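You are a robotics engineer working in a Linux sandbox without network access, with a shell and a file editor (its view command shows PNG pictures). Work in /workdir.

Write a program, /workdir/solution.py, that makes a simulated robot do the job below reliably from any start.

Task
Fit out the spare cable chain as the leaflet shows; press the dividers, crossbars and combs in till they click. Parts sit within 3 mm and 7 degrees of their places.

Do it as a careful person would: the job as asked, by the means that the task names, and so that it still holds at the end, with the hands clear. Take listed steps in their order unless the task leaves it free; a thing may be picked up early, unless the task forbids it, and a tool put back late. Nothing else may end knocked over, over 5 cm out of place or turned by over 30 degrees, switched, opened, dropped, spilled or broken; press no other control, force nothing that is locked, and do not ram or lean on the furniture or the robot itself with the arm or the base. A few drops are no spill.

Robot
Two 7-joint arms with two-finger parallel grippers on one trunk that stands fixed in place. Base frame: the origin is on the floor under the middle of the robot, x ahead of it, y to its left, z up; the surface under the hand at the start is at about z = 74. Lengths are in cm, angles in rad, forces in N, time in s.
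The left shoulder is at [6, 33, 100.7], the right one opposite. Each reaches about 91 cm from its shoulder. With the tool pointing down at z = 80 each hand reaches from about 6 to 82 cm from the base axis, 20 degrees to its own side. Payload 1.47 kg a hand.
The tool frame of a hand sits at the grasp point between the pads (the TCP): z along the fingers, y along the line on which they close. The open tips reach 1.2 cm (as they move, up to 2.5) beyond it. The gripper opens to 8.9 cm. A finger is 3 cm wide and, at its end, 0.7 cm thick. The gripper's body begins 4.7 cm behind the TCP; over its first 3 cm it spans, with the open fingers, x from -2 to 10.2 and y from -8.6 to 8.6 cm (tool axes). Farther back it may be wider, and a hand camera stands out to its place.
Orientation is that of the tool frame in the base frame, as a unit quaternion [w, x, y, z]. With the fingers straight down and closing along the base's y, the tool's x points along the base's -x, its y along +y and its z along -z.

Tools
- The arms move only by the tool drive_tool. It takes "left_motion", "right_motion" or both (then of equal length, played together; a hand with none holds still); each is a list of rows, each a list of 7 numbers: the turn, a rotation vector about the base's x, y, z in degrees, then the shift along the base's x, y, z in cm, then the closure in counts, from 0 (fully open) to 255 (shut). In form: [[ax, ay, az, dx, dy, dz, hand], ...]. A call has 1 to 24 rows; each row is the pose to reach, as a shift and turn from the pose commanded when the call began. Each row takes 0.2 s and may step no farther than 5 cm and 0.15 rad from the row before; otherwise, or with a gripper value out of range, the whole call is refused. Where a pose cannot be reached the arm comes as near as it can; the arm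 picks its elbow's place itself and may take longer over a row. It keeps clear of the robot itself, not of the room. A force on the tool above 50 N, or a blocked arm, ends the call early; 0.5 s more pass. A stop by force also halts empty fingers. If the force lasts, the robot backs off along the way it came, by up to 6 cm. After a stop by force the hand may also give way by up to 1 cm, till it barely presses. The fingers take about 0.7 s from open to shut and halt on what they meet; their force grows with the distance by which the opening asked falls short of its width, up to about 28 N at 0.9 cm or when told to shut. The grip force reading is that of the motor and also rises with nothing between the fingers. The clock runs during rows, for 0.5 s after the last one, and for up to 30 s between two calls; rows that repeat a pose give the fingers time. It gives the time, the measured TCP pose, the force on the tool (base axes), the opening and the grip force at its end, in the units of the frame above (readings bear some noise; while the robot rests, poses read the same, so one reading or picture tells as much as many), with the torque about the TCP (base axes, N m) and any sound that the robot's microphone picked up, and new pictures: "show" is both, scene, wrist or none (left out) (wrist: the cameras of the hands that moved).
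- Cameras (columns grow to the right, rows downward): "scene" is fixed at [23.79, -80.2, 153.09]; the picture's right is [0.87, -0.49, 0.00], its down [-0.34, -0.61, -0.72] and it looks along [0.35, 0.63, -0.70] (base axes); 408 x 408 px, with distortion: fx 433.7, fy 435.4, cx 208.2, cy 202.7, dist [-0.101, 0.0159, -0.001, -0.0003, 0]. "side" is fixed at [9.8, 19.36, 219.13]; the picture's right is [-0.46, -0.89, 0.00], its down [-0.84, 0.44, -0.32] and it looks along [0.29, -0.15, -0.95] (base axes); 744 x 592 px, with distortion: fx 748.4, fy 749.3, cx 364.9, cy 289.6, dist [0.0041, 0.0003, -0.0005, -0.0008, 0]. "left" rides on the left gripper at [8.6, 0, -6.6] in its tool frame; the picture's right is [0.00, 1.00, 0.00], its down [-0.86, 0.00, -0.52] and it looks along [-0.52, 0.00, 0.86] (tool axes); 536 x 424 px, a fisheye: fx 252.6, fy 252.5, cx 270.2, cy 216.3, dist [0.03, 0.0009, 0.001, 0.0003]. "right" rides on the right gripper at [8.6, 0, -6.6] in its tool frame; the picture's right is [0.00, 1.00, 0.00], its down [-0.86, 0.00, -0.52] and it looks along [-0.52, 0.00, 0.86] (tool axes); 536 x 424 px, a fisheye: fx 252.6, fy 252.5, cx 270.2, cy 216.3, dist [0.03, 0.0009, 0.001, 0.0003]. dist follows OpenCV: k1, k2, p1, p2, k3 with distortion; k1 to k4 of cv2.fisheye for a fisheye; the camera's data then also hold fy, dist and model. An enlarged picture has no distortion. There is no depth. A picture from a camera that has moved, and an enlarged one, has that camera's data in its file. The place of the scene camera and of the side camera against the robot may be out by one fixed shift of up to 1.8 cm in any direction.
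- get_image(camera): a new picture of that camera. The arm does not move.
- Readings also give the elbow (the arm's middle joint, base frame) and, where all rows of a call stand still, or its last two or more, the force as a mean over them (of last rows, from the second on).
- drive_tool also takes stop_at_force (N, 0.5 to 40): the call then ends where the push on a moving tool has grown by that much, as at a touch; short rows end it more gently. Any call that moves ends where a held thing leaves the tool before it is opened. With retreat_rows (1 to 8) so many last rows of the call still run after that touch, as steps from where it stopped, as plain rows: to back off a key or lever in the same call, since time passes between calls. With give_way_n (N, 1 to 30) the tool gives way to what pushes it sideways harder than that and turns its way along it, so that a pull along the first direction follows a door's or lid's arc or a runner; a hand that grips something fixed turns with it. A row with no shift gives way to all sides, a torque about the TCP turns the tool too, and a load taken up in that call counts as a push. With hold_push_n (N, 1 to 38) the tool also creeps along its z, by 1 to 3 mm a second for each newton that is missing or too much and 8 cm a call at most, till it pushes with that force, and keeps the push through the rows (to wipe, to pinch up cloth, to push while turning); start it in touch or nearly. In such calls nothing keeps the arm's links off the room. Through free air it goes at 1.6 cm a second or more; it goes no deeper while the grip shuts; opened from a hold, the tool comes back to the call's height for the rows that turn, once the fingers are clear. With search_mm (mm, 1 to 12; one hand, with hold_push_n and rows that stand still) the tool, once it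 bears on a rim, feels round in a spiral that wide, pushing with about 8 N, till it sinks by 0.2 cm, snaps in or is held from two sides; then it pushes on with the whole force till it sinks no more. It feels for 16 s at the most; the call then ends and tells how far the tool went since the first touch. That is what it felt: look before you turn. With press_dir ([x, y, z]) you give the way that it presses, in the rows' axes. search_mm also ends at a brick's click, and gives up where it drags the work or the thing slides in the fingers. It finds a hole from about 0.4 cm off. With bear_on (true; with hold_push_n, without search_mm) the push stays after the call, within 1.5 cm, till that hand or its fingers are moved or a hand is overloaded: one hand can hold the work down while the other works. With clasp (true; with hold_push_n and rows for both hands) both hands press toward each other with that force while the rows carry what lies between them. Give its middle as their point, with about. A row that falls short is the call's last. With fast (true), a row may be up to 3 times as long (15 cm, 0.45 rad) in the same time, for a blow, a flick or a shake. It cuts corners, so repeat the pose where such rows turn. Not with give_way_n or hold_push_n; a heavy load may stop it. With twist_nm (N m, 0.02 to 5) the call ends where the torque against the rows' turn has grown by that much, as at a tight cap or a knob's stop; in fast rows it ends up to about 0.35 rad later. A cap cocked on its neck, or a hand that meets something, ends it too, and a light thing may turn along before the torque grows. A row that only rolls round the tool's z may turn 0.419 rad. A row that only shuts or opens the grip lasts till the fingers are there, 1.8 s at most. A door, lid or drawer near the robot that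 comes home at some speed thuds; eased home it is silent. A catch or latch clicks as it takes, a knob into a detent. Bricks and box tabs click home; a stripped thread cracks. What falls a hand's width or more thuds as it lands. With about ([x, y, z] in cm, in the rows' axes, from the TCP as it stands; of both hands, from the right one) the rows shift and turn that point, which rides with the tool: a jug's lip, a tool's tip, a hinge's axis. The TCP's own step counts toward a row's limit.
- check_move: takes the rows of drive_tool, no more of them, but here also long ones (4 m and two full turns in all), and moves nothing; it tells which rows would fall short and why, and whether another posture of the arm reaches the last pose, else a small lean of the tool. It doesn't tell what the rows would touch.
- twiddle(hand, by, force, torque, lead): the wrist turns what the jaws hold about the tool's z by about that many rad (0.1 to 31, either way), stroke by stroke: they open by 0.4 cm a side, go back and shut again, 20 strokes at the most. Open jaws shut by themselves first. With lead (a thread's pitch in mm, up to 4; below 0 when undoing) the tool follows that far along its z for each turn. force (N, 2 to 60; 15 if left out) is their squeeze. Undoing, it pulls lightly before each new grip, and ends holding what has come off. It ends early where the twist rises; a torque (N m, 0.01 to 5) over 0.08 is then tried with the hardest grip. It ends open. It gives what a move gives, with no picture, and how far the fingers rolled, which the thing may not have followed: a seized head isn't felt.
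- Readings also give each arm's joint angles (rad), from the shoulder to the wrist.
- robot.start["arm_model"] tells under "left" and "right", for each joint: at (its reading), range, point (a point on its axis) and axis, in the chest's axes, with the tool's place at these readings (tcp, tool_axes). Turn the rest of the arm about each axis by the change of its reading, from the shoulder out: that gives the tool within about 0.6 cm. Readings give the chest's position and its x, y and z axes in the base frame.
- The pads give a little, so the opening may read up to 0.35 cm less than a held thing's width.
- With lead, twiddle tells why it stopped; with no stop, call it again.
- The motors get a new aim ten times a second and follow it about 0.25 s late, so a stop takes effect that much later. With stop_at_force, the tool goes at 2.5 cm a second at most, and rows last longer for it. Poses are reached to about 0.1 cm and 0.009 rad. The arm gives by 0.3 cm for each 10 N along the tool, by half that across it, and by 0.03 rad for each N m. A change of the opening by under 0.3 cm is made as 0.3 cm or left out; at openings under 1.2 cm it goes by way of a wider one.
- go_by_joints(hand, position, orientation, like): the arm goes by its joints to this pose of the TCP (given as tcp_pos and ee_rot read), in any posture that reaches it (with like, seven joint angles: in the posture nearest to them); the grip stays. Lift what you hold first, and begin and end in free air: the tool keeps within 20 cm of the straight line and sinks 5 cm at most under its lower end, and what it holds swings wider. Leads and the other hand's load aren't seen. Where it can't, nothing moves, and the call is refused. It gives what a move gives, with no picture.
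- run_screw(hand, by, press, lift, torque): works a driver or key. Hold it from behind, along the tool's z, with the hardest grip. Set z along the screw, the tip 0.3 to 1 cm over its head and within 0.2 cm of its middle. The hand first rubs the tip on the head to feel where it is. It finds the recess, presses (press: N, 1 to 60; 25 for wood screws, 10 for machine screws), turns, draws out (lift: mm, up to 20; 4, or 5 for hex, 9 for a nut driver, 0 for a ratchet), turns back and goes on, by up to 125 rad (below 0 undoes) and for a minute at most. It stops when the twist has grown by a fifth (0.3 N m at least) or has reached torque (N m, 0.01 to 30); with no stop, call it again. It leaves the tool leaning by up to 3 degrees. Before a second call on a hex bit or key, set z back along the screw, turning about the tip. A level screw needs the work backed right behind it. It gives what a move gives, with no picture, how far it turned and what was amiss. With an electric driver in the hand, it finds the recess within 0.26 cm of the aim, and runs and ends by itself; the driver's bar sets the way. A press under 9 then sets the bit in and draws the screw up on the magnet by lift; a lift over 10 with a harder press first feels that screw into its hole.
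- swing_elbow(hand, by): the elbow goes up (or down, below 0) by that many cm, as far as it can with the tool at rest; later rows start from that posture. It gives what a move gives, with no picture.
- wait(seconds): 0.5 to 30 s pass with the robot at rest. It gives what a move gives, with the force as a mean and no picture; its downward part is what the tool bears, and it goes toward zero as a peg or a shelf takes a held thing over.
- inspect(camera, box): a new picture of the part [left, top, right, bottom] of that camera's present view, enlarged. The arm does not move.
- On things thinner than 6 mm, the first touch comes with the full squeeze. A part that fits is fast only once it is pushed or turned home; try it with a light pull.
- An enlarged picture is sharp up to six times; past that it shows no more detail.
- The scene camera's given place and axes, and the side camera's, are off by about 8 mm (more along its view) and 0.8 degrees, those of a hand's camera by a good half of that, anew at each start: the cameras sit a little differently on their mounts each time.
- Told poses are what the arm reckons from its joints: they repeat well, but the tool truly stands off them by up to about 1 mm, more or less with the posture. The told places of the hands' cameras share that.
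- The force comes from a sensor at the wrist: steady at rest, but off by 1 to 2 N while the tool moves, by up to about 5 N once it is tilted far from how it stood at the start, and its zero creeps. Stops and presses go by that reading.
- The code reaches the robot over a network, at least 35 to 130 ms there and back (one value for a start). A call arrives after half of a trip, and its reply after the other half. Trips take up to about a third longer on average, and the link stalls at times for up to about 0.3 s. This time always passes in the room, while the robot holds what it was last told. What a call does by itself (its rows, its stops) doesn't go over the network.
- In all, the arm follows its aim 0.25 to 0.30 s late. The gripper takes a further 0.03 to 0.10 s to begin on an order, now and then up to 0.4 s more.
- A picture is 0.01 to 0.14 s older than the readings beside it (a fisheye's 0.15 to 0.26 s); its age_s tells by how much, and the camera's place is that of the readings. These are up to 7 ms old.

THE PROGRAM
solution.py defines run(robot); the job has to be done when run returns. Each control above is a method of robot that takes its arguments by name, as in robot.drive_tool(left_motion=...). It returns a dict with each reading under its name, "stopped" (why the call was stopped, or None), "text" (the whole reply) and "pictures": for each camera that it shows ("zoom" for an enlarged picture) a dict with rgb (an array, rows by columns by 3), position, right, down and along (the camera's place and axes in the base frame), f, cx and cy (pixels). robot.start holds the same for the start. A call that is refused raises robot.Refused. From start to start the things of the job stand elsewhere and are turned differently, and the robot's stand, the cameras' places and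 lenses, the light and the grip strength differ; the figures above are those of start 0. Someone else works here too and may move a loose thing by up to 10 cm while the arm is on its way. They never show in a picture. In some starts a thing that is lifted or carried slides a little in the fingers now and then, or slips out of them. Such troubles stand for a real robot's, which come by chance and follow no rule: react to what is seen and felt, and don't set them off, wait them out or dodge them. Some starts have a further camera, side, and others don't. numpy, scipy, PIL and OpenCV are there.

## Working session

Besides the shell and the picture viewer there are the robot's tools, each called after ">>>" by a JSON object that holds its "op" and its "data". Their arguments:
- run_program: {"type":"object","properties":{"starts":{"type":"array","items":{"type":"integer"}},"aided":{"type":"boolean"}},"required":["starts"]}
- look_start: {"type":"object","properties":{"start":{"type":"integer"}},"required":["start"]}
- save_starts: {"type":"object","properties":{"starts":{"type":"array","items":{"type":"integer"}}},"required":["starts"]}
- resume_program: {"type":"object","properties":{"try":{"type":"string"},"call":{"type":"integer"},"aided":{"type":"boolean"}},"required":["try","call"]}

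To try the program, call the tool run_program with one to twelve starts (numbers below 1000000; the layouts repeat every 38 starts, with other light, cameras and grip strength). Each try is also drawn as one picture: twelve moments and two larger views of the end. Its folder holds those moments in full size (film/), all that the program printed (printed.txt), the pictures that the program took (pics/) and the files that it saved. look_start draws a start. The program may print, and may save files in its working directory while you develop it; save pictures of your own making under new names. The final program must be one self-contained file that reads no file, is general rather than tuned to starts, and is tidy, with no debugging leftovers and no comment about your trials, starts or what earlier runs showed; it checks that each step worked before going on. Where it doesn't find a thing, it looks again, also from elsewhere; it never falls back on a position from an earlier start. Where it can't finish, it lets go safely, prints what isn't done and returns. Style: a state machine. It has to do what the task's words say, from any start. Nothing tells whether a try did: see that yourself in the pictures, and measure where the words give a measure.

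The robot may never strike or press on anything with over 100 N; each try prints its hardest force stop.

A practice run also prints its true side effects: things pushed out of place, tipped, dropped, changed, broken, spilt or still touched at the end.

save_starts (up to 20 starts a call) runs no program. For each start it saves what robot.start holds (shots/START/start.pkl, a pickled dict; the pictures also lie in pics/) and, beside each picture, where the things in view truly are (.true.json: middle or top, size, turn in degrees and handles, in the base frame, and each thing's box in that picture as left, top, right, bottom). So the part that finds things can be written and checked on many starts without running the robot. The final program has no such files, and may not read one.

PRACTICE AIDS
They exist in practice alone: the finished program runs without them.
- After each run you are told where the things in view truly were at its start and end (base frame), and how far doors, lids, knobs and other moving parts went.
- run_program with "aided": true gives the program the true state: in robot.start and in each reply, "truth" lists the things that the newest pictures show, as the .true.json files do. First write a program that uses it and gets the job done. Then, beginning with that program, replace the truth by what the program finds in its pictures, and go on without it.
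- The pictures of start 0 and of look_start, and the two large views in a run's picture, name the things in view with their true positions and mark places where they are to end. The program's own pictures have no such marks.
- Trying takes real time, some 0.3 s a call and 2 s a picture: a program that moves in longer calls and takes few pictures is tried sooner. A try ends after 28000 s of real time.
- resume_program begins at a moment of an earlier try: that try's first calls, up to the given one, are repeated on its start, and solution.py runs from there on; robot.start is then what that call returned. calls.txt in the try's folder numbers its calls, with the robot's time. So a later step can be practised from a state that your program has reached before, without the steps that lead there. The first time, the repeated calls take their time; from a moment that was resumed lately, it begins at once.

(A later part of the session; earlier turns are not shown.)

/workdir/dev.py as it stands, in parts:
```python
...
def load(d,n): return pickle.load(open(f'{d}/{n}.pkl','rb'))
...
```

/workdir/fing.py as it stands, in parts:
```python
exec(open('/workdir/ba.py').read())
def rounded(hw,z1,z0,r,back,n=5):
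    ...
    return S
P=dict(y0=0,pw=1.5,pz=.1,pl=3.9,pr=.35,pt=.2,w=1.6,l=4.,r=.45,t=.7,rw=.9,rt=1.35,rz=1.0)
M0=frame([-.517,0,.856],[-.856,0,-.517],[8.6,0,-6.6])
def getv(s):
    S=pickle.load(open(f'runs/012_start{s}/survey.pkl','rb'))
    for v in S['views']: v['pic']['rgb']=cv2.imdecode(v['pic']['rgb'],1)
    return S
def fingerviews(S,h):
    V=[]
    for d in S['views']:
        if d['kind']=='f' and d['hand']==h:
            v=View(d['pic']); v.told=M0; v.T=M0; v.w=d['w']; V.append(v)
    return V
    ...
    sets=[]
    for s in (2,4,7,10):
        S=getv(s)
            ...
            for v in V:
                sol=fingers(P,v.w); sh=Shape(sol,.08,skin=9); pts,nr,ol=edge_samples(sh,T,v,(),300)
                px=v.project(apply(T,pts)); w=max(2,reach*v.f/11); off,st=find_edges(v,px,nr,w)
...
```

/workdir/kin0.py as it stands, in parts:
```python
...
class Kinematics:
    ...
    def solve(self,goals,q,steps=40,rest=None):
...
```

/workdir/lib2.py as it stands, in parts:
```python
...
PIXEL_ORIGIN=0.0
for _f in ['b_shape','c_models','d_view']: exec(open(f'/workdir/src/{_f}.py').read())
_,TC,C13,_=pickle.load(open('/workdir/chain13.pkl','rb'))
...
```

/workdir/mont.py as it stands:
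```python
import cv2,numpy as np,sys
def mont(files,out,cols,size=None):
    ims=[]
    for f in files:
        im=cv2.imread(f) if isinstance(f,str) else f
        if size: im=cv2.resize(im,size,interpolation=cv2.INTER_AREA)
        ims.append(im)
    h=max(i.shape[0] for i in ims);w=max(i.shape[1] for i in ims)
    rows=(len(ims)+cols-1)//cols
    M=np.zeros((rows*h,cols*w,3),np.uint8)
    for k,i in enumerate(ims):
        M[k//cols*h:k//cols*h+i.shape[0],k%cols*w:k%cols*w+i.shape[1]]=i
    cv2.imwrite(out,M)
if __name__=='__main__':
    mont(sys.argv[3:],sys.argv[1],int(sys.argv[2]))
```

View /workdir/v/a.png

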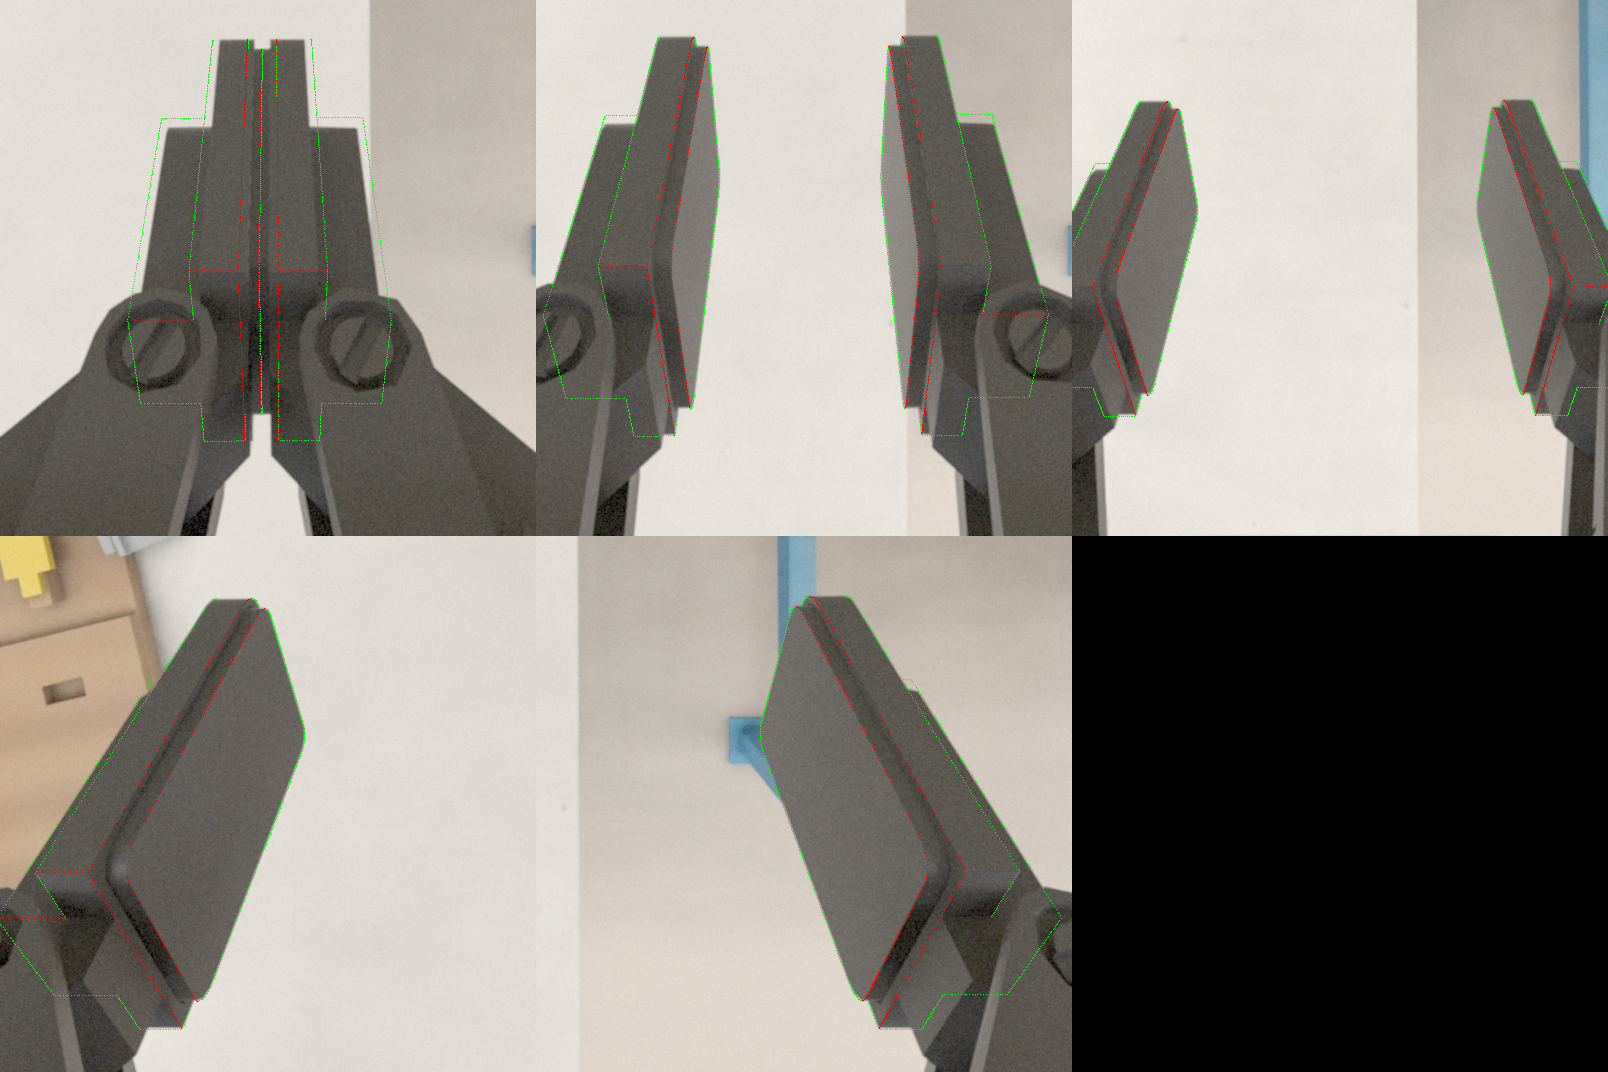

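```bash
cd /workdir && mkdir -p old && cp -r src old/src1 && sed -i 's#/workdir/src/#/workdir/old/src1/#' dev.py kin0.py lib2.py && cat > src/a_base.py <<'EOF'
"""Fit out the spare cable chain: four dividers, two shelves, five crossbars, two combs.

The hand cameras are calibrated on their own fingers and survey the table. Parts are located by
fitting their edges to the pictures, grasps are planned against a height map, and a part that
does not lie as it has to go in is passed from one hand to the other. A state machine (Job)
leads each part through look, pick, pass, set, press and check.
"""
import copy
import itertools
from functools import cached_property, lru_cache

import cv2
import numpy as np
from scipy import ndimage
from scipy.spatial import ConvexHull
from scipy.spatial.transform import Rotation

# ---------------------------------------------------------------------------
# Poses are 4 x 4 matrices (or stacks of them) in the base frame; lengths are in cm.
# ---------------------------------------------------------------------------
HANDS = ("left", "right")
X, Y, Z = np.eye(3)
RANDOM = np.random.default_rng(0)


def unit(v):
    v = np.asarray(v, float)
    return v / np.maximum(np.linalg.norm(v, axis=-1, keepdims=True), 1e-12)


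def pose(rot=np.eye(3), pos=np.zeros(3)):
    rot, pos = np.asarray(rot), np.asarray(pos)
    T = np.zeros(np.broadcast_shapes(rot.shape[:-2], pos.shape[:-1]) + (4, 4))
    T[..., :3, :3], T[..., :3, 3], T[..., 3, 3] = rot, pos, 1
    return T


def shift(*pos):
    return pose(pos=np.hstack(pos))


def twist(v):
    """The pose of a rotation vector v[:3] (rad) and a shift v[3:]."""
    v = np.array(v, float)
    return pose(Rotation.from_rotvec(v[..., :3]).as_matrix(), v[..., 3:])


def untwist(T):
    return np.concatenate([Rotation.from_matrix(T[..., :3, :3]).as_rotvec(), T[..., :3, 3]], -1)


def turn(axis, degrees):
    return pose(Rotation.from_rotvec(np.radians(degrees)[..., None] * unit(axis)).as_matrix())


def inverse(T):
    R = np.swapaxes(T[..., :3, :3], -1, -2)
    return pose(R, -(R @ T[..., :3, 3:])[..., 0])


def apply(T, points):
    moved = np.asarray(points, float) @ np.swapaxes(T[..., :3, :3], -1, -2)
    return moved + (T[:3, 3] if T.ndim == 2 else T[:, None, :3, 3])


def frame(z, y, pos=np.zeros(3)):
    """The pose whose z axis is z and whose y axis is as near y as can be."""
    z = unit(z)
    x = unit(np.cross(y, z))
    return pose(np.stack(np.broadcast_arrays(x, np.cross(z, x), z), -1), pos)


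def gap(A, B):
    """Distance (cm) and angle (degrees) between two poses."""
    v = untwist(inverse(A) @ B)
    return np.linalg.norm(v[..., 3:], axis=-1), np.degrees(np.linalg.norm(v[..., :3], axis=-1))


def blend(A, B, share):
    """The pose (or poses) that share of the way from A to B."""
    share = np.asarray(share, float)[..., None]
    v = Rotation.from_matrix(B[:3, :3] @ A[:3, :3].T).as_rotvec()
    return pose(Rotation.from_rotvec(v * share).as_matrix() @ A[:3, :3], A[:3, 3] + share * (B - A)[:3, 3])


def angle(a, b):
    return np.degrees(np.arccos(np.clip((unit(a) * unit(b)).sum(-1), -1, 1)))


def scatter(T, spread, count):
    """T itself and random poses round it; spread holds six deviations in T's own frame."""
    steps = RANDOM.normal(size=(count, 6)) * spread
    steps[0] = 0
    return T @ twist(steps)


DOWN = turn(Y, 180)
HALF_TURN = turn(Z, 180)
EOF
cat > src/b_shape.py <<'EOF'


# ---------------------------------------------------------------------------
# Shapes: unions of convex solids
# ---------------------------------------------------------------------------
def box(xs, ys, zs):
    """Corners of a box; a single number stands for a width about zero."""
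    spans = [s if np.ndim(s) else (-s / 2, s / 2) for s in (xs, ys, zs)]
    return np.array(list(itertools.product(*spans)), float)


def prism(outline, axis, span):
    return np.array([np.insert(p, axis, s) for p in np.array(outline, float) for s in span])


def faces_of(corners):
    planes = ConvexHull(corners).equations
    return planes[np.unique(np.round(planes, 5) + 0.0, axis=0, return_index=True)[1]]


def sphere_points(count):
    k = np.arange(count) + 0.5
    z, turned = 1 - 2 * k / count, np.pi * (1 + 5 ** 0.5) * k
    return np.c_[np.sqrt(1 - z * z) * np.cos(turned), np.sqrt(1 - z * z) * np.sin(turned), z]


SIGHTS = sphere_points(200)


class Shape:
    """A rigid body. spacing: the distance of the sample points on its edges; rounding: their radius."""

    def __init__(self, solids, spacing=0.15, rounding=0.0, faces=None):
        self.solids, self.spacing, self.rounding = solids, spacing, rounding
        self.faces = faces or [faces_of(s) for s in solids]
        self.planes = np.vstack(self.faces)
        self.first = np.cumsum([0] + [len(f) for f in self.faces[:-1]])
        self.corners = np.vstack(solids)
        self.radius = np.linalg.norm(self.corners, axis=1).max()

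    @staticmethod
    def joined(members, spacing=0.15):
        """One shape of several (shape, pose) pairs."""
        return Shape([apply(T, s) for shape, T in members for s in shape.solids], spacing,
                     faces=[f @ inverse(T) for shape, T in members for f in shape.faces])

    def distance(self, points):
        """A lower bound of the signed distance to the body."""
        d = self.planes[:, :3] @ np.asarray(points).T + self.planes[:, 3:]
        return np.maximum.reduceat(d, self.first).min(0)

    def hides(self, eye, points, slack=0.03):
        """Which points the body hides from the eye (all in the body's frame)."""
        line = points - eye
        length = np.linalg.norm(line, axis=1)
        start = (self.planes[:, :3] @ eye + self.planes[:, 3] + 0.005)[:, None].astype(np.float32)
        rate = (self.planes[:, :3] @ (line / length[:, None]).T).astype(np.float32)
        rate[np.abs(rate) < 1e-9] = 1e-9
        cross = -start / rate
        enter = np.maximum.reduceat(np.where(rate < 0, cross, 0), self.first)
        leave = np.minimum.reduceat(np.where(rate > 0, cross, np.inf), self.first)
        return ((enter < leave) & (enter < length - slack)).any(0)

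    @cached_property
    def edges(self):
        """Rows of point, tangent and the two faces' normals along the body's outer edges."""
        rows = []
        for corners, faces in zip(self.solids, self.faces):
            on = np.abs(corners @ faces[:, :3].T + faces[:, 3]) < 1e-5
            for i, j in np.argwhere(np.triu(on.T.astype(int) @ on, 1) >= 2):
                ends = corners[on[:, i] & on[:, j]]
                line = ends[-1] - ends[0]
                count = max(1, round(np.linalg.norm(line) / self.spacing))
                rows += [(ends[0] + line * (k + 0.5) / count, unit(line), faces[i, :3], faces[j, :3])
                         for k in range(count)]
        rows = np.array(rows)
        outer = [self.distance(rows[:, 0] + 0.004 * (u * rows[:, 2] + v * rows[:, 3])) > -1e-4
                 for u, v in ((1, 1), (1, -0.5), (-0.5, 1))]
        return rows[np.all(outer, axis=0)]

    @lru_cache(maxsize=64)
    def skin(self, spacing):
        """Points on the body's surface, no farther apart than about spacing."""
        points = [self.corners]
        for corners, faces in zip(self.solids, self.faces):
            for face in faces:
                rim = corners[np.abs(corners @ face[:3] + face[3]) < 1e-5]
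                local = frame(face[:3], rim[1] - rim[0], rim[0])
                flat = apply(inverse(local), rim)
                axes = [np.linspace(a, b, int(np.ceil((b - a) / spacing - 1e-6)) + 1)
                        for a, b in zip(flat.min(0)[:2], flat.max(0)[:2])]
                grid = apply(local, np.stack(np.meshgrid(*axes, [0.0]), -1).reshape(-1, 3))
                points.append(grid[(grid @ faces[:, :3].T + faces[:, 3]).max(1) < 1e-4])
        points = np.vstack(points)
        points = points[np.unique(np.round(points * 2 / spacing), axis=0, return_index=True)[1]]
        return points[self.distance(points) > -1e-3]

    def seen_edges(self, eye, choose=None):
        """Points, tangents and outward directions of the edges that the eye sees, and which of
        them are outlines. choose picks among the points before the hidden ones are sorted out."""
        point, tangent, side_a, side_b = self.edges.transpose(1, 0, 2)
        sight = unit(eye - point)
        a, b = (sight * side_a).sum(1) > 0, (sight * side_b).sum(1) > 0
        sharp = (side_a * side_b).sum(1) < 0.85
        seen = np.flatnonzero(((a != b) | (a & sharp)) & (np.abs((sight * tangent).sum(1)) < 0.96))
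        if choose:
            seen = seen[choose(point[seen])]
        seen = seen[~self.hides(eye, point[seen])]
        outline = (a != b)[seen]
        middle = unit(side_a[seen] + side_b[seen])
        across = unit(np.cross(tangent[seen], sight[seen]))
        across *= np.sign((across * middle).sum(1, keepdims=True) + 1e-9)
        inset = self.rounding * sharp[seen, None] * (np.where(outline[:, None], across, middle) - 2 ** 0.5 * middle)
        return point[seen] + inset, tangent[seen], across, outline

    @cached_property
    def aspects(self):
        """For each of the SIGHTS a few seen edge points with their tangents, and points on the seen faces."""
        skin = self.skin(self.radius / 12)
        edges, faces = [], []
        for sight in SIGHTS:
            points, tangents, _, outline = self.seen_edges(30 * sight, lambda p: evenly(len(p), 240))
            weight = np.cumsum(np.where(outline, 1, 0.4) * np.linalg.norm(np.cross(tangents, sight), axis=1))
            chosen = np.searchsorted(weight, (np.arange(56) + 0.5) / 56 * weight[-1])
            edges.append(np.stack([points[chosen], tangents[chosen]], 1))
            faces.append(skin[RANDOM.choice(len(skin), 24)] * 0.92)
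        return np.array(edges, np.float32), np.array(faces, np.float32)


def evenly(count, limit):
    return np.linspace(0, count - 1, min(count, limit)).astype(int)


def paint(canvas, corners, slopes):
    """Raise the canvas, inside the hull of the corners (pixels), to the least of the affine slopes."""
    low = np.maximum(np.floor(corners.min(0)).astype(int), 0)
    high = np.minimum(np.ceil(corners.max(0)).astype(int) + 1, canvas.shape[::-1])
    if (high <= low).any() or not len(slopes):
        return
    mask = np.zeros((high - low)[::-1], np.uint8)
    cv2.fillConvexPoly(mask, cv2.convexHull(np.round((corners - low) * 16).astype(np.int32)), 1, shift=4)
    u, v = (np.arange(a, b, dtype=np.float32) for a, b in zip(low, high))
    a, b, c = slopes.astype(np.float32).T[:, :, None, None]
    part = canvas[low[1]:high[1], low[0]:high[0]]
    np.maximum(part, (a * u + (b * v[:, None] + c)).min(0), out=part, where=mask > 0)
EOF
cat > src/c_models.py <<'EOF'


# ---------------------------------------------------------------------------
# The things of the job, and the gripper
# ---------------------------------------------------------------------------
PITCH = 6.2         # of the chain's links, which follow one another along its y axis
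FLOOR = 1.2         # top of the links' floor bars over the table
COMB_Y = 18.75      # of the slots in the end brackets
DIVIDER_X = 1.8     # of the slots in the floor bars


def divider_solids():
    prongs = [prism([(s * 0.54, 0.4), (s * 1.3, 0.4), (s * 1.3, 2.2), (s * 0.76, 2.2), (s * 0.54, 1.8)],
                    1, (-0.2, 0.2)) for s in (-1, 1)]
    return [box(2.0, 0.88, (-2.2, -1.6)), box(2.6, 1.2, (-1.6, -1.3)), box(2.6, 0.4, (-1.3, 0.4)), *prongs]


def comb_solids():
    solids = [box(0.88, 6.0, (-1.9, -1.3)), box(1.2, 8.8, (-1.3, -0.1))]
    for y in 1.3 * np.arange(-3, 4):
        solids += [box(1.2, (y - 0.3, y + 0.3), (-0.1, 1.5)), box(1.2, (y - 0.5, y + 0.5), (1.5, 1.9))]
    return solids


def crossbar_solids():
    return [box(2.2, 11.6, (0.0, 0.7))] + [box(1.8, (s * 4.4, s * 4.9), (-0.7, 0.0)) for s in (-1, 1)]


def shelf_solids():
    return [box(2.4, 3.0, 0.4)] + [box(1.0, (s * 1.5, s * 2.6), 0.4) for s in (-1, 1)]


def floor_bar(y, slots=(), length=0.0):
    """A floor bar of the chain; slots are (from, to) across the chain, and length long along it."""
    z = (0.4, FLOOR)
    if not slots:
        return [box(10, (y - 1.6, y + 1.6), z)]
    xs = [-5, *np.ravel(slots), 5]
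    return ([box(10, (y + s * length / 2, y + s * 1.6), z) for s in (-1, 1)]
            + [box(xs[k:k + 2], (y - length / 2, y + length / 2), z) for k in range(0, len(xs), 2)])


def chain_floor():
    solids = [box(14.8, 42, (0, 0.4))]
    for y in (-2 * PITCH, 0, 2 * PITCH):
        solids += floor_bar(y)
    for s in (-1, 1):
        solids += floor_bar(s * PITCH, [(x - 0.5, x + 0.5) for x in (-DIVIDER_X, DIVIDER_X)], 2.1)
        solids += floor_bar(s * COMB_Y, [(-3.06, 3.06)], 1.0)
    return solids


def chain_walls():
    solids = []
    for side in (-1, 1):
        x = (side * 5.0, side * 5.8)
        for y in PITCH * np.arange(-2, 3):
            solids.append(box(x, (y - 1.18, y + 1.18), (0.4, 5.1)))
        for y in PITCH * np.arange(-1.5, 2):
            solids.append(box(x, (y - 1.92, y + 1.92), (0.4, 5.8)))
        for s in (-1, 1):
            outline = [(13.58, 0.4), (20.35, 0.4), (20.35, 2.5), (17.45, 5.8), (13.58, 5.8)]
            solids.append(prism([(s * y, z) for y, z in outline], 0, x))
    return solids


def divider_holder_solids():
    ribs = [box((s * 2.8, s * 3.85), (3.5, 10.1), (0.87, 1.9)) for s in (-1, 1)]
    return [box(15, (-10.5, 2.2), (0, 1.6)), box(15, (2.2, 10.5), (0, 0.87)), *ribs]


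def rounded(half, front, back, radius, both):
    """Outline (x, z) of a plate with round corners at its front, or at both ends."""
    t = np.linspace(0, np.pi / 2, 5)
    side = list(zip(half - radius * (1 - np.sin(t)), front - radius * (1 - np.cos(t))))
    side += [(x, front + back - z) for x, z in side[::-1]] if both else [(half, back)]
    return side + [(-x, z) for x, z in side[::-1]]


DIVIDER = Shape(divider_solids(), 0.1, 0.05)
COMB = Shape(comb_solids(), 0.15, 0.05)
CROSSBAR = Shape(crossbar_solids(), 0.15, 0.06)
SHELF = Shape(shelf_solids(), 0.1, 0.04)
CHAIN_FLOOR = Shape(chain_floor(), 0.2, 0.03)
CHAIN_WALLS = Shape(chain_walls())
DIVIDER_HOLDER = Shape(divider_holder_solids(), 0.3, 0.03)
COMB_HOLDER = Shape([box(27, 5, (0, 1.7))], 0.3, 0.03)
FINGER_TIP = Shape([prism(rounded(1.47, -0.12, -3.86, 0.29, True), 1, (0, 0.2)),
                    prism(rounded(1.59, 0, -3.99, 0.38, False), 1, (0.2, 0.7))])
EOF
cat > src/d_view.py <<'EOF'


# ---------------------------------------------------------------------------
# Pictures, and finding a shape's pose in them
# ---------------------------------------------------------------------------
EDGE_BINS = 12


def sample(image, pixels):
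    pixels = pixels.astype(np.float32)
    return cv2.remap(image, pixels[..., 0], pixels[..., 1], cv2.INTER_LINEAR, borderMode=cv2.BORDER_REPLICATE)


class View:
    """An enlarged (hence undistorted) picture, the pose T of its camera, and the known
    bodies, as (shape, pose) pairs, that hide parts of it."""

    def __init__(self, rgb, f, centre, T, blockers=()):
        self.rgb, self.f, self.centre, self.T = rgb, f, np.array(centre, float), T
        self.blockers = list(blockers)
        self.size = np.array(rgb.shape[1::-1])

    @property
    def eye(self):
        return self.T[:3, 3]

    def local(self, points):
        return (points - self.eye) @ self.T[:3, :3]

    def project(self, points):
        p = self.local(points)
        return self.f * p[..., :2] / np.maximum(p[..., 2:], 1e-3) + self.centre

    def scale(self, point):
        """Pixels per cm at that point."""
        return self.f / max(self.local(point)[2], 1.0)

    def on_plane(self, pixels, height):
        xy = (np.asarray(pixels, float) - self.centre) / self.f
        rays = np.concatenate([xy, np.ones_like(xy[..., :1])], -1) @ self.T[:3, :3].T
        return self.eye + rays * (height - self.eye[2]) / np.minimum(rays[..., 2:], -1e-3)

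    def holds(self, pixels, border=3):
        return ((pixels > border) & (pixels < self.size - 1 - border)).all(-1)

    def cut(self, point, radius, scale, blockers=()):
        """The part of the view round a point, at no more than scale pixels per cm, with further blockers."""
        middle, half = self.project(point), radius * self.scale(point)
        low, high = (np.clip(middle + s * half, 0, self.size).astype(int) for s in (-1, 1))
        if (high - low).min() < 12:
            return None
        ratio = min(1.0, scale / self.scale(point))
        rgb = self.rgb[low[1]:high[1], low[0]:high[0]]
        if ratio < 1:
            rgb = cv2.resize(rgb, None, fx=ratio, fy=ratio, interpolation=cv2.INTER_AREA)
        part = copy.copy(self)
        part.__dict__ = {k: v for k, v in vars(self).items() if k not in ("tone", "nearness", "edge_maps")}
        View.__init__(part, rgb, self.f * ratio, (self.centre - low + 0.5) * ratio - 0.5, self.T,
                      [*self.blockers, *blockers])
        return part

    @cached_property
    def tone(self):
        return np.sqrt(self.rgb.astype(np.float32) + 4)

    @cached_property
    def nearness(self):
        """For each pixel one over the depth of the nearest blocker."""
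        canvas = np.zeros(self.size[::-1], np.float32)
        for shape, T in self.blockers:
            T = inverse(self.T) @ T
            for corners, faces in zip(shape.solids, shape.faces):
                p = corners @ T[:3, :3].T + T[:3, 3]
                if p[:, 2].min() < 0.5:
                    continue
                pixels = self.f * p[:, :2] / p[:, 2:] + self.centre
                if (pixels.max(0) < 0).any() or (pixels.min(0) > self.size).any():
                    continue
                normals = faces[:, :3] @ T[:3, :3].T
                offsets = faces[:, 3] - normals @ T[:3, 3]
                n = -normals[offsets > 1e-3] / offsets[offsets > 1e-3, None]
                paint(canvas, pixels, np.c_[n[:, :2] / self.f, n[:, 2] - n[:, :2] @ self.centre / self.f])
        return canvas

    def shows(self, points, slack=0.2):
        """Which points lie in the picture with no blocker in front of them."""
        pixels = self.project(points)
        u, v = np.moveaxis(np.clip(pixels + 0.5, 0, self.size - 1).astype(int), -1, 0)
        return self.holds(pixels) & (self.nearness[v, u] * (self.local(points)[..., 2] - slack) < 1)

    @cached_property
    def edge_maps(self):
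        """For each direction of the normal, the distance (pixels) to the nearest such edge."""
        smooth = cv2.GaussianBlur(self.tone, (0, 0), 0.8)
        gx, gy = (cv2.Sobel(smooth, cv2.CV_32F, *order, scale=1 / 8) for order in ((1, 0), (0, 1)))
        xx, yy, xy = (gx * gx).sum(2), (gy * gy).sum(2), (gx * gy).sum(2)
        size, normal = np.sqrt(xx + yy), np.arctan2(2 * xy, xx - yy) / 2
        limit = 1000 * max(0.12, 3 * np.percentile(size, 30))
        dx, dy = ((1000 * size * f(normal)).astype(np.int16) for f in (np.cos, np.sin))
        edge = cv2.Canny(dx, dy, 0.7 * limit, 1.3 * limit, L2gradient=True) > 0
        maps = []
        for k in range(EDGE_BINS):
            like = np.cos(2 * (normal - np.pi * k / EDGE_BINS)) > np.cos(2 * np.radians(20))
            maps.append(cv2.distanceTransform((~(edge & like)).astype(np.uint8), cv2.DIST_L2, 3))
        return np.minimum(maps, 200)


def edge_jacobian(f, R, points, local, normals):
    """How edge points (body frame; local: camera frame) move along their image normals as the
    body, turned by R against the camera, twists in its own frame."""
    depth = local[..., 2:]
    g = np.concatenate([normals, -(normals * local[..., :2]).sum(-1, keepdims=True) / depth], -1)
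    g = (g * (f / depth)) @ R
    return np.concatenate([np.cross(points, g), g], -1)


def match(shape, poses, views, tolerance, tints, spread=None):
    """The merit of each of many poses: how well the shape's edges meet the pictures' edges, to
    within tolerance (cm), and how well it covers its colour. With spread, also the poses after
    one step toward these edges."""
    edges, faces = shape.aspects
    merit, H, g = 0, 0, 0
    for view, tint in zip(views, tints):
        T = (inverse(view.T) @ poses).astype(np.float32)
        R, Rt, t = T[:, :3, :3], T[:, :3, :3].transpose(0, 2, 1), T[:, None, :3, 3]
        aspect = (-(t @ R)[:, 0] @ SIGHTS.T.astype(np.float32)).argmax(1)
        width, height = map(int, view.size)

        def cells(u, v):
            return np.clip(v, 0, height - 1).astype(np.int32) * width + np.clip(u, 0, width - 1).astype(np.int32)

        def place(points):
            local = points @ Rt + t
            u, v = (float(view.f) * local[..., k] / local[..., 2] + float(view.centre[k] + 0.5) for k in (0, 1))
            shown = (u > 1) & (v > 1) & (u < width - 1) & (v < height - 1)
            return local, u, v, shown & (view.nearness.take(cells(u, v)) * (local[..., 2] - 0.3) < 1)

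        points = edges[aspect, :, 0]
        local, u, v, shown = place(points)
        along = edges[aspect, :, 1] @ Rt
        line = along[..., :2] * local[..., 2:] - local[..., :2] * along[..., 2:]
        normal = np.arctan2(-line[..., 0], line[..., 1])
        layer = np.round(normal * (EDGE_BINS / np.pi)).astype(np.int32) % EDGE_BINS * (width * height)
        miss = view.edge_maps.take(layer + cells(u, v))
        reach = np.maximum(tolerance * float(view.f) / t[..., 2], 1.2)
        hit = 1 / (1 + (miss / reach) ** 2)
        merit = merit + np.where(shown, hit, 0.45).mean(1)
        if tint is not None:
            _, fu, fv, open_to_view = place(faces[aspect])
            merit = merit + 0.5 * (np.where(open_to_view, tint.take(cells(fu, fv)), 0.6).mean(1) - 1)
        if spread is not None:
            nu, nv = np.cos(normal), np.sin(normal)
            ahead, behind = (view.edge_maps.take(layer + cells(u + s * nu, v + s * nv)) for s in (1, -1))
            J = edge_jacobian(float(view.f), R, points, local, np.stack([nu, nv], -1))
            weighted = (J * (shown * hit ** 2 / reach ** 2)[..., None]).transpose(0, 2, 1)
            H, g = H + weighted @ J, g + weighted @ (miss * np.clip((behind - ahead) / 2, -1, 1))[..., None]
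    if spread is None:
        return merit / len(views)
    step = np.linalg.solve(H + np.diag(0.5 / np.square(spread)), g)[..., 0]
    return merit / len(views), poses @ twist(1.3 * step)


def search(shape, guesses, views, spread, tints=None, keep=150, best=4):
    """The few unlike poses that match the views best, starting from many guesses."""
    tints = tints or [None] * len(views)
    if len(guesses) > keep:
        merit = np.concatenate([match(shape, guesses[k:k + 1000], views, 0.25, tints)
                                for k in range(0, len(guesses), 1000)])
        guesses = guesses[np.argsort(-merit)[:keep]]
    for k, tolerance in enumerate((0.3, 0.3, 0.25, 0.2, 0.15, 0.15, 0.1, 0.1, 0.07, 0.07)):
        merit, guesses = match(shape, guesses, views, tolerance, tints, spread)
        if k in (4, 7):
            guesses = guesses[np.argsort(-merit)[:max(12, len(guesses) // 2)]]
    found = []
    for T in guesses[np.argsort(-match(shape, guesses, views, 0.06, tints))]:
        if len(found) < best and all(apart(shape, T, other) > 0.2 for other in found):
            found.append(T)
    return found


def apart(shape, A, B):
    """How far the corners of a part lie apart in two poses; each part is alike after a half turn."""
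    return min(np.linalg.norm(apply(A, shape.corners) - apply(T, shape.corners), axis=1).max()
               for T in (B, B @ HALF_TURN))


def find_edges(view, pixels, normals, reach):
    """For each pixel the offset, along its normal, of the likeliest edge, and its strength."""
    step = max(0.5, reach / 12)
    along = np.arange(-np.ceil((reach + 3) / step), np.ceil((reach + 3) / step) + 1) * step
    tangents = normals[:, ::-1] * [1, -1]
    line = pixels[:, None] + normals[:, None] * along[:, None]
    profile = sum(sample(view.tone, line + tangents[:, None] * s) for s in (-1.6, 0, 1.6)) / 3
    sigma = max(0.9, 0.8 * step)
    slope = np.linalg.norm(ndimage.gaussian_filter1d(profile, sigma / step, axis=1, order=1), axis=2)
    slope *= sigma / step
    left, mid, right = slope[:, :-2], slope[:, 1:-1], slope[:, 2:]
    near = np.exp(-0.5 * (along[1:-1] / (0.6 * reach)) ** 2) * (np.abs(along[1:-1]) <= reach)
    merit = (mid > left) * (mid >= right) * near * mid / (mid + 0.4)
    k, rows = merit.argmax(1), np.arange(len(pixels))
    left, mid, right = left[rows, k], mid[rows, k], right[rows, k]
    offset = along[k + 1] + step * 0.5 * (left - right) / np.minimum(left - 2 * mid + right, -1e-6)
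    found = merit[rows, k] > 0
    return np.where(found, offset, 0), np.where(found, mid, 0)


def edge_samples(shape, T, view, limit=400):
    """Edge points (body frame) that the view should show, their image normals, and which are outlines."""
    def choose(points):
        shown = np.flatnonzero(view.shows(apply(T, points)))
        return shown[evenly(len(shown), limit)]

    points, tangents, _, outline = shape.seen_edges(apply(inverse(T), view.eye), choose)
    line = view.project(apply(T, points + 0.01 * tangents)) - view.project(apply(T, points))
    return points, unit(line)[:, ::-1] * [1, -1], outline


class Fit:
    """A body's pose T, the share of its edges that the pictures confirm, and the number of edge points seen."""

    def __init__(self, T, score, count, information):
        self.T, self.score, self.count, self.information = T, score, count, information


def fit_edges(shapes, T, views, reaches, prior=None, play=0.0):
    """Refine a pose on the views. shapes: the body, or one for each view; reaches: search widths
    (cm) of the rounds; prior: a pose with its six deviations; play: how far (cm) each view may
    sit off its place."""
    shapes = shapes if isinstance(shapes, list) else [shapes] * len(views)
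    centre, spread = prior or (T, [0.5] * 3 + [2.0] * 3)
    n = 6 + 2 * len(views)
    slide = np.zeros((len(views), 2))
    for k, reach in enumerate(reaches):
        if k < 2:
            samples = [edge_samples(shape, T, view) for shape, view in zip(shapes, views)]
        seen = []
        for view, (points, normals, outline), moved in zip(views, samples, slide):
            if len(points) < 8:
                seen.append(None)
                continue
            scale = view.scale(apply(T, points).mean(0))
            pixels = view.project(apply(T, points)) + moved
            width = max(2.0, reach * scale)
            offset, strength = find_edges(view, pixels, normals, width)
            seen.append((pixels + normals * offset[:, None], strength, scale, width))
        for _ in range(3):
            H, g = np.zeros((n, n)), np.zeros(n)
            good = total = 0
            for j, (view, (points, normals, outline), data) in enumerate(zip(views, samples, seen)):
                own = slice(6 + 2 * j, 8 + 2 * j)
                stiffness = 1 / (play * data[2] + 1e-3) ** 2 if data else 1.0
                H[own, own] += stiffness * np.eye(2)
                g[own] -= stiffness * slide[j]
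                if not data:
                    continue
                target, strength, scale, width = data
                world, worth = apply(T, points), np.where(outline, 1, 0.4)
                miss = ((target - view.project(world) - slide[j]) * normals).sum(1)
                J = np.zeros((len(miss), n))
                J[:, :6] = edge_jacobian(view.f, view.T[:3, :3].T @ T[:3, :3], points, view.local(world), normals)
                J[:, own] = normals
                sigma = 0.3 * width
                w = worth * (strength / (strength + 0.25) / (1 + (miss / sigma) ** 2) / (2 * sigma)) ** 2
                H += J.T @ (J * w[:, None])
                g += J.T @ (w * miss)
                hit = np.exp(-0.5 * (miss / max(0.8, 0.03 * scale)) ** 2) * np.minimum(strength / 0.15, 1)
                good, total = good + hit @ worth, total + worth.sum()
            information = H[:6, :6] - H[:6, 6:] @ np.linalg.solve(H[6:, 6:], H[6:, :6])
            H[:6, :6] += np.diag(1 / np.square(spread))
            g[:6] -= untwist(inverse(centre) @ T) / np.square(spread)
            step = np.linalg.solve(H, g)
            T = T @ twist(step[:6])
            slide += step[6:].reshape(-1, 2)
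    return Fit(T, good / max(total, 30), total, information)
EOF
cat > dv.py <<'EOF'
import glob,pickle,json,time,os,sys
os.environ['OMP_NUM_THREADS']=os.environ['OPENBLAS_NUM_THREADS']='1'
for _f in sorted(glob.glob('/workdir/src/*.py')): exec(compile(open(_f).read(),_f,'exec'))
np.set_printoptions(precision=3,suppress=True,linewidth=200)
from mont import mont
def getv(s):
    S=pickle.load(open(sorted(glob.glob(f'/workdir/runs/*_start{s}/survey.pkl'))[-1],'rb'))
    for v in S['views']: v['pic']['rgb']=cv2.imdecode(v['pic']['rgb'],1)
    return S
STARTS=[2,4,7,10,12,19,20,23,24,25,29,33]
def overlay(v,items,gamma=.7,scale=1):
    im=np.ascontiguousarray((255*(v.rgb/255)**gamma).astype(np.uint8)[...,::-1])
    if scale!=1: im=cv2.resize(im,None,fx=scale,fy=scale,interpolation=cv2.INTER_CUBIC)
    for sh,T in items:
        p,n,o=edge_samples(sh,T,v,3000)
        for u,oo in zip(v.project(apply(T,p)),o):
            u=np.round((u+.5)*scale-.5).astype(int); im[u[1],u[0]]=(0,255,0) if oo else (0,0,255)
            if scale>2: im[u[1]:u[1]+2,u[0]:u[0]+2]=(0,255,0) if oo else (0,0,255)
    return im
def bind(solids,pts):
    C=np.vstack(solids); off=np.cumsum([0]+[len(s) for s in solids])
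    I=np.array([(off[k]+i,off[k]+j) for k,s in enumerate(solids) for i,j in itertools.combinations(range(len(s)),2)])
    A=C[I[:,0]];B=C[I[:,1]];D=B-A;L=(D*D).sum(1)+1e-12
    t=((pts[:,None]-A)*D).sum(2)/L
    d=np.linalg.norm(pts[:,None]-A-np.clip(t,0,1)[...,None]*D,axis=2)+1e-5*np.sqrt(L)
    k=d.argmin(1); t=t[np.arange(len(k)),k]
    base=A[k]+t[:,None]*D[k]
    return I[k],t,pts-base
EOF
python3 - <<'EOF'
s=open('/workdir/fing.py').read()
s=s.replace("exec(open('/workdir/ba.py').read())","exec(open('/workdir/dv.py').read())")
a=s.index('def getv'); b=s.index('def fingerviews'); s=s[:a]+s[b:]
s=s.replace("d['hand']==h:","d['hand']==h and d['w']>1:").replace("v=View(d['pic']); v.told=M0; v.T=M0;","p=d['pic']; v=View(p['rgb'],p['f'],(p['cx'],p['cy']),M0);")
s=s.replace(",skin=9","").replace("T,v,(),300","T,v,300").replace("rw=.9,rt=1.35,rz=1.0","rw=.78,rt=1.39,rz=1.1").replace("(2,4,7,10)","(2,4,7,10,12,19)")
open('/workdir/fing.py','w').write(s)
EOF
time python3 fing.py | tail -13
```

```text
{'y0': 0.004, 'pw': 1.466, 'pz': 0.122, 'pl': 3.855, 'pr': 0.281, 'pt': 0.199, 'w': 1.59, 'l': 3.984, 'r': 0.378, 't': 0.695, 'rw': 0.786, 'rt': 1.392, 'rz': 1.142} 0.19601053639156896
[ 0.207 -0.287 -0.554] [-0.336 -0.156 -0.161]
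[-0.122 -0.995 -0.403] [-0.177 -0.095  0.009]
[ 0.244 -0.239  0.341] [-0.554 -0.313  0.592]
[ 0.246  0.29  -0.144] [ 0.037  0.174 -0.399]
[ 0.026 -0.146  0.075] [ 0.157 -0.106  0.636]
[-0.044 -0.341 -0.103] [-0.553 -0.27   0.976]
[-0.318 -0.085 -0.276] [ 0.482  0.145 -0.355]
[-0.089  0.356 -0.014] [-0.577  0.15   0.826]
[ 0.202 -0.308 -0.002] [ 0.135 -0.219 -0.091]
[0.378 0.132 0.102] [ 0.073  0.482 -0.071]
[-0.195 -0.125  0.23 ] [-0.408 -0.276  0.546]
[ 0.398  0.019 -0.462] [ 0.502  0.185 -0.334]
real	0m34.923s
user	0m34.136s
sys	0m1.012s
```

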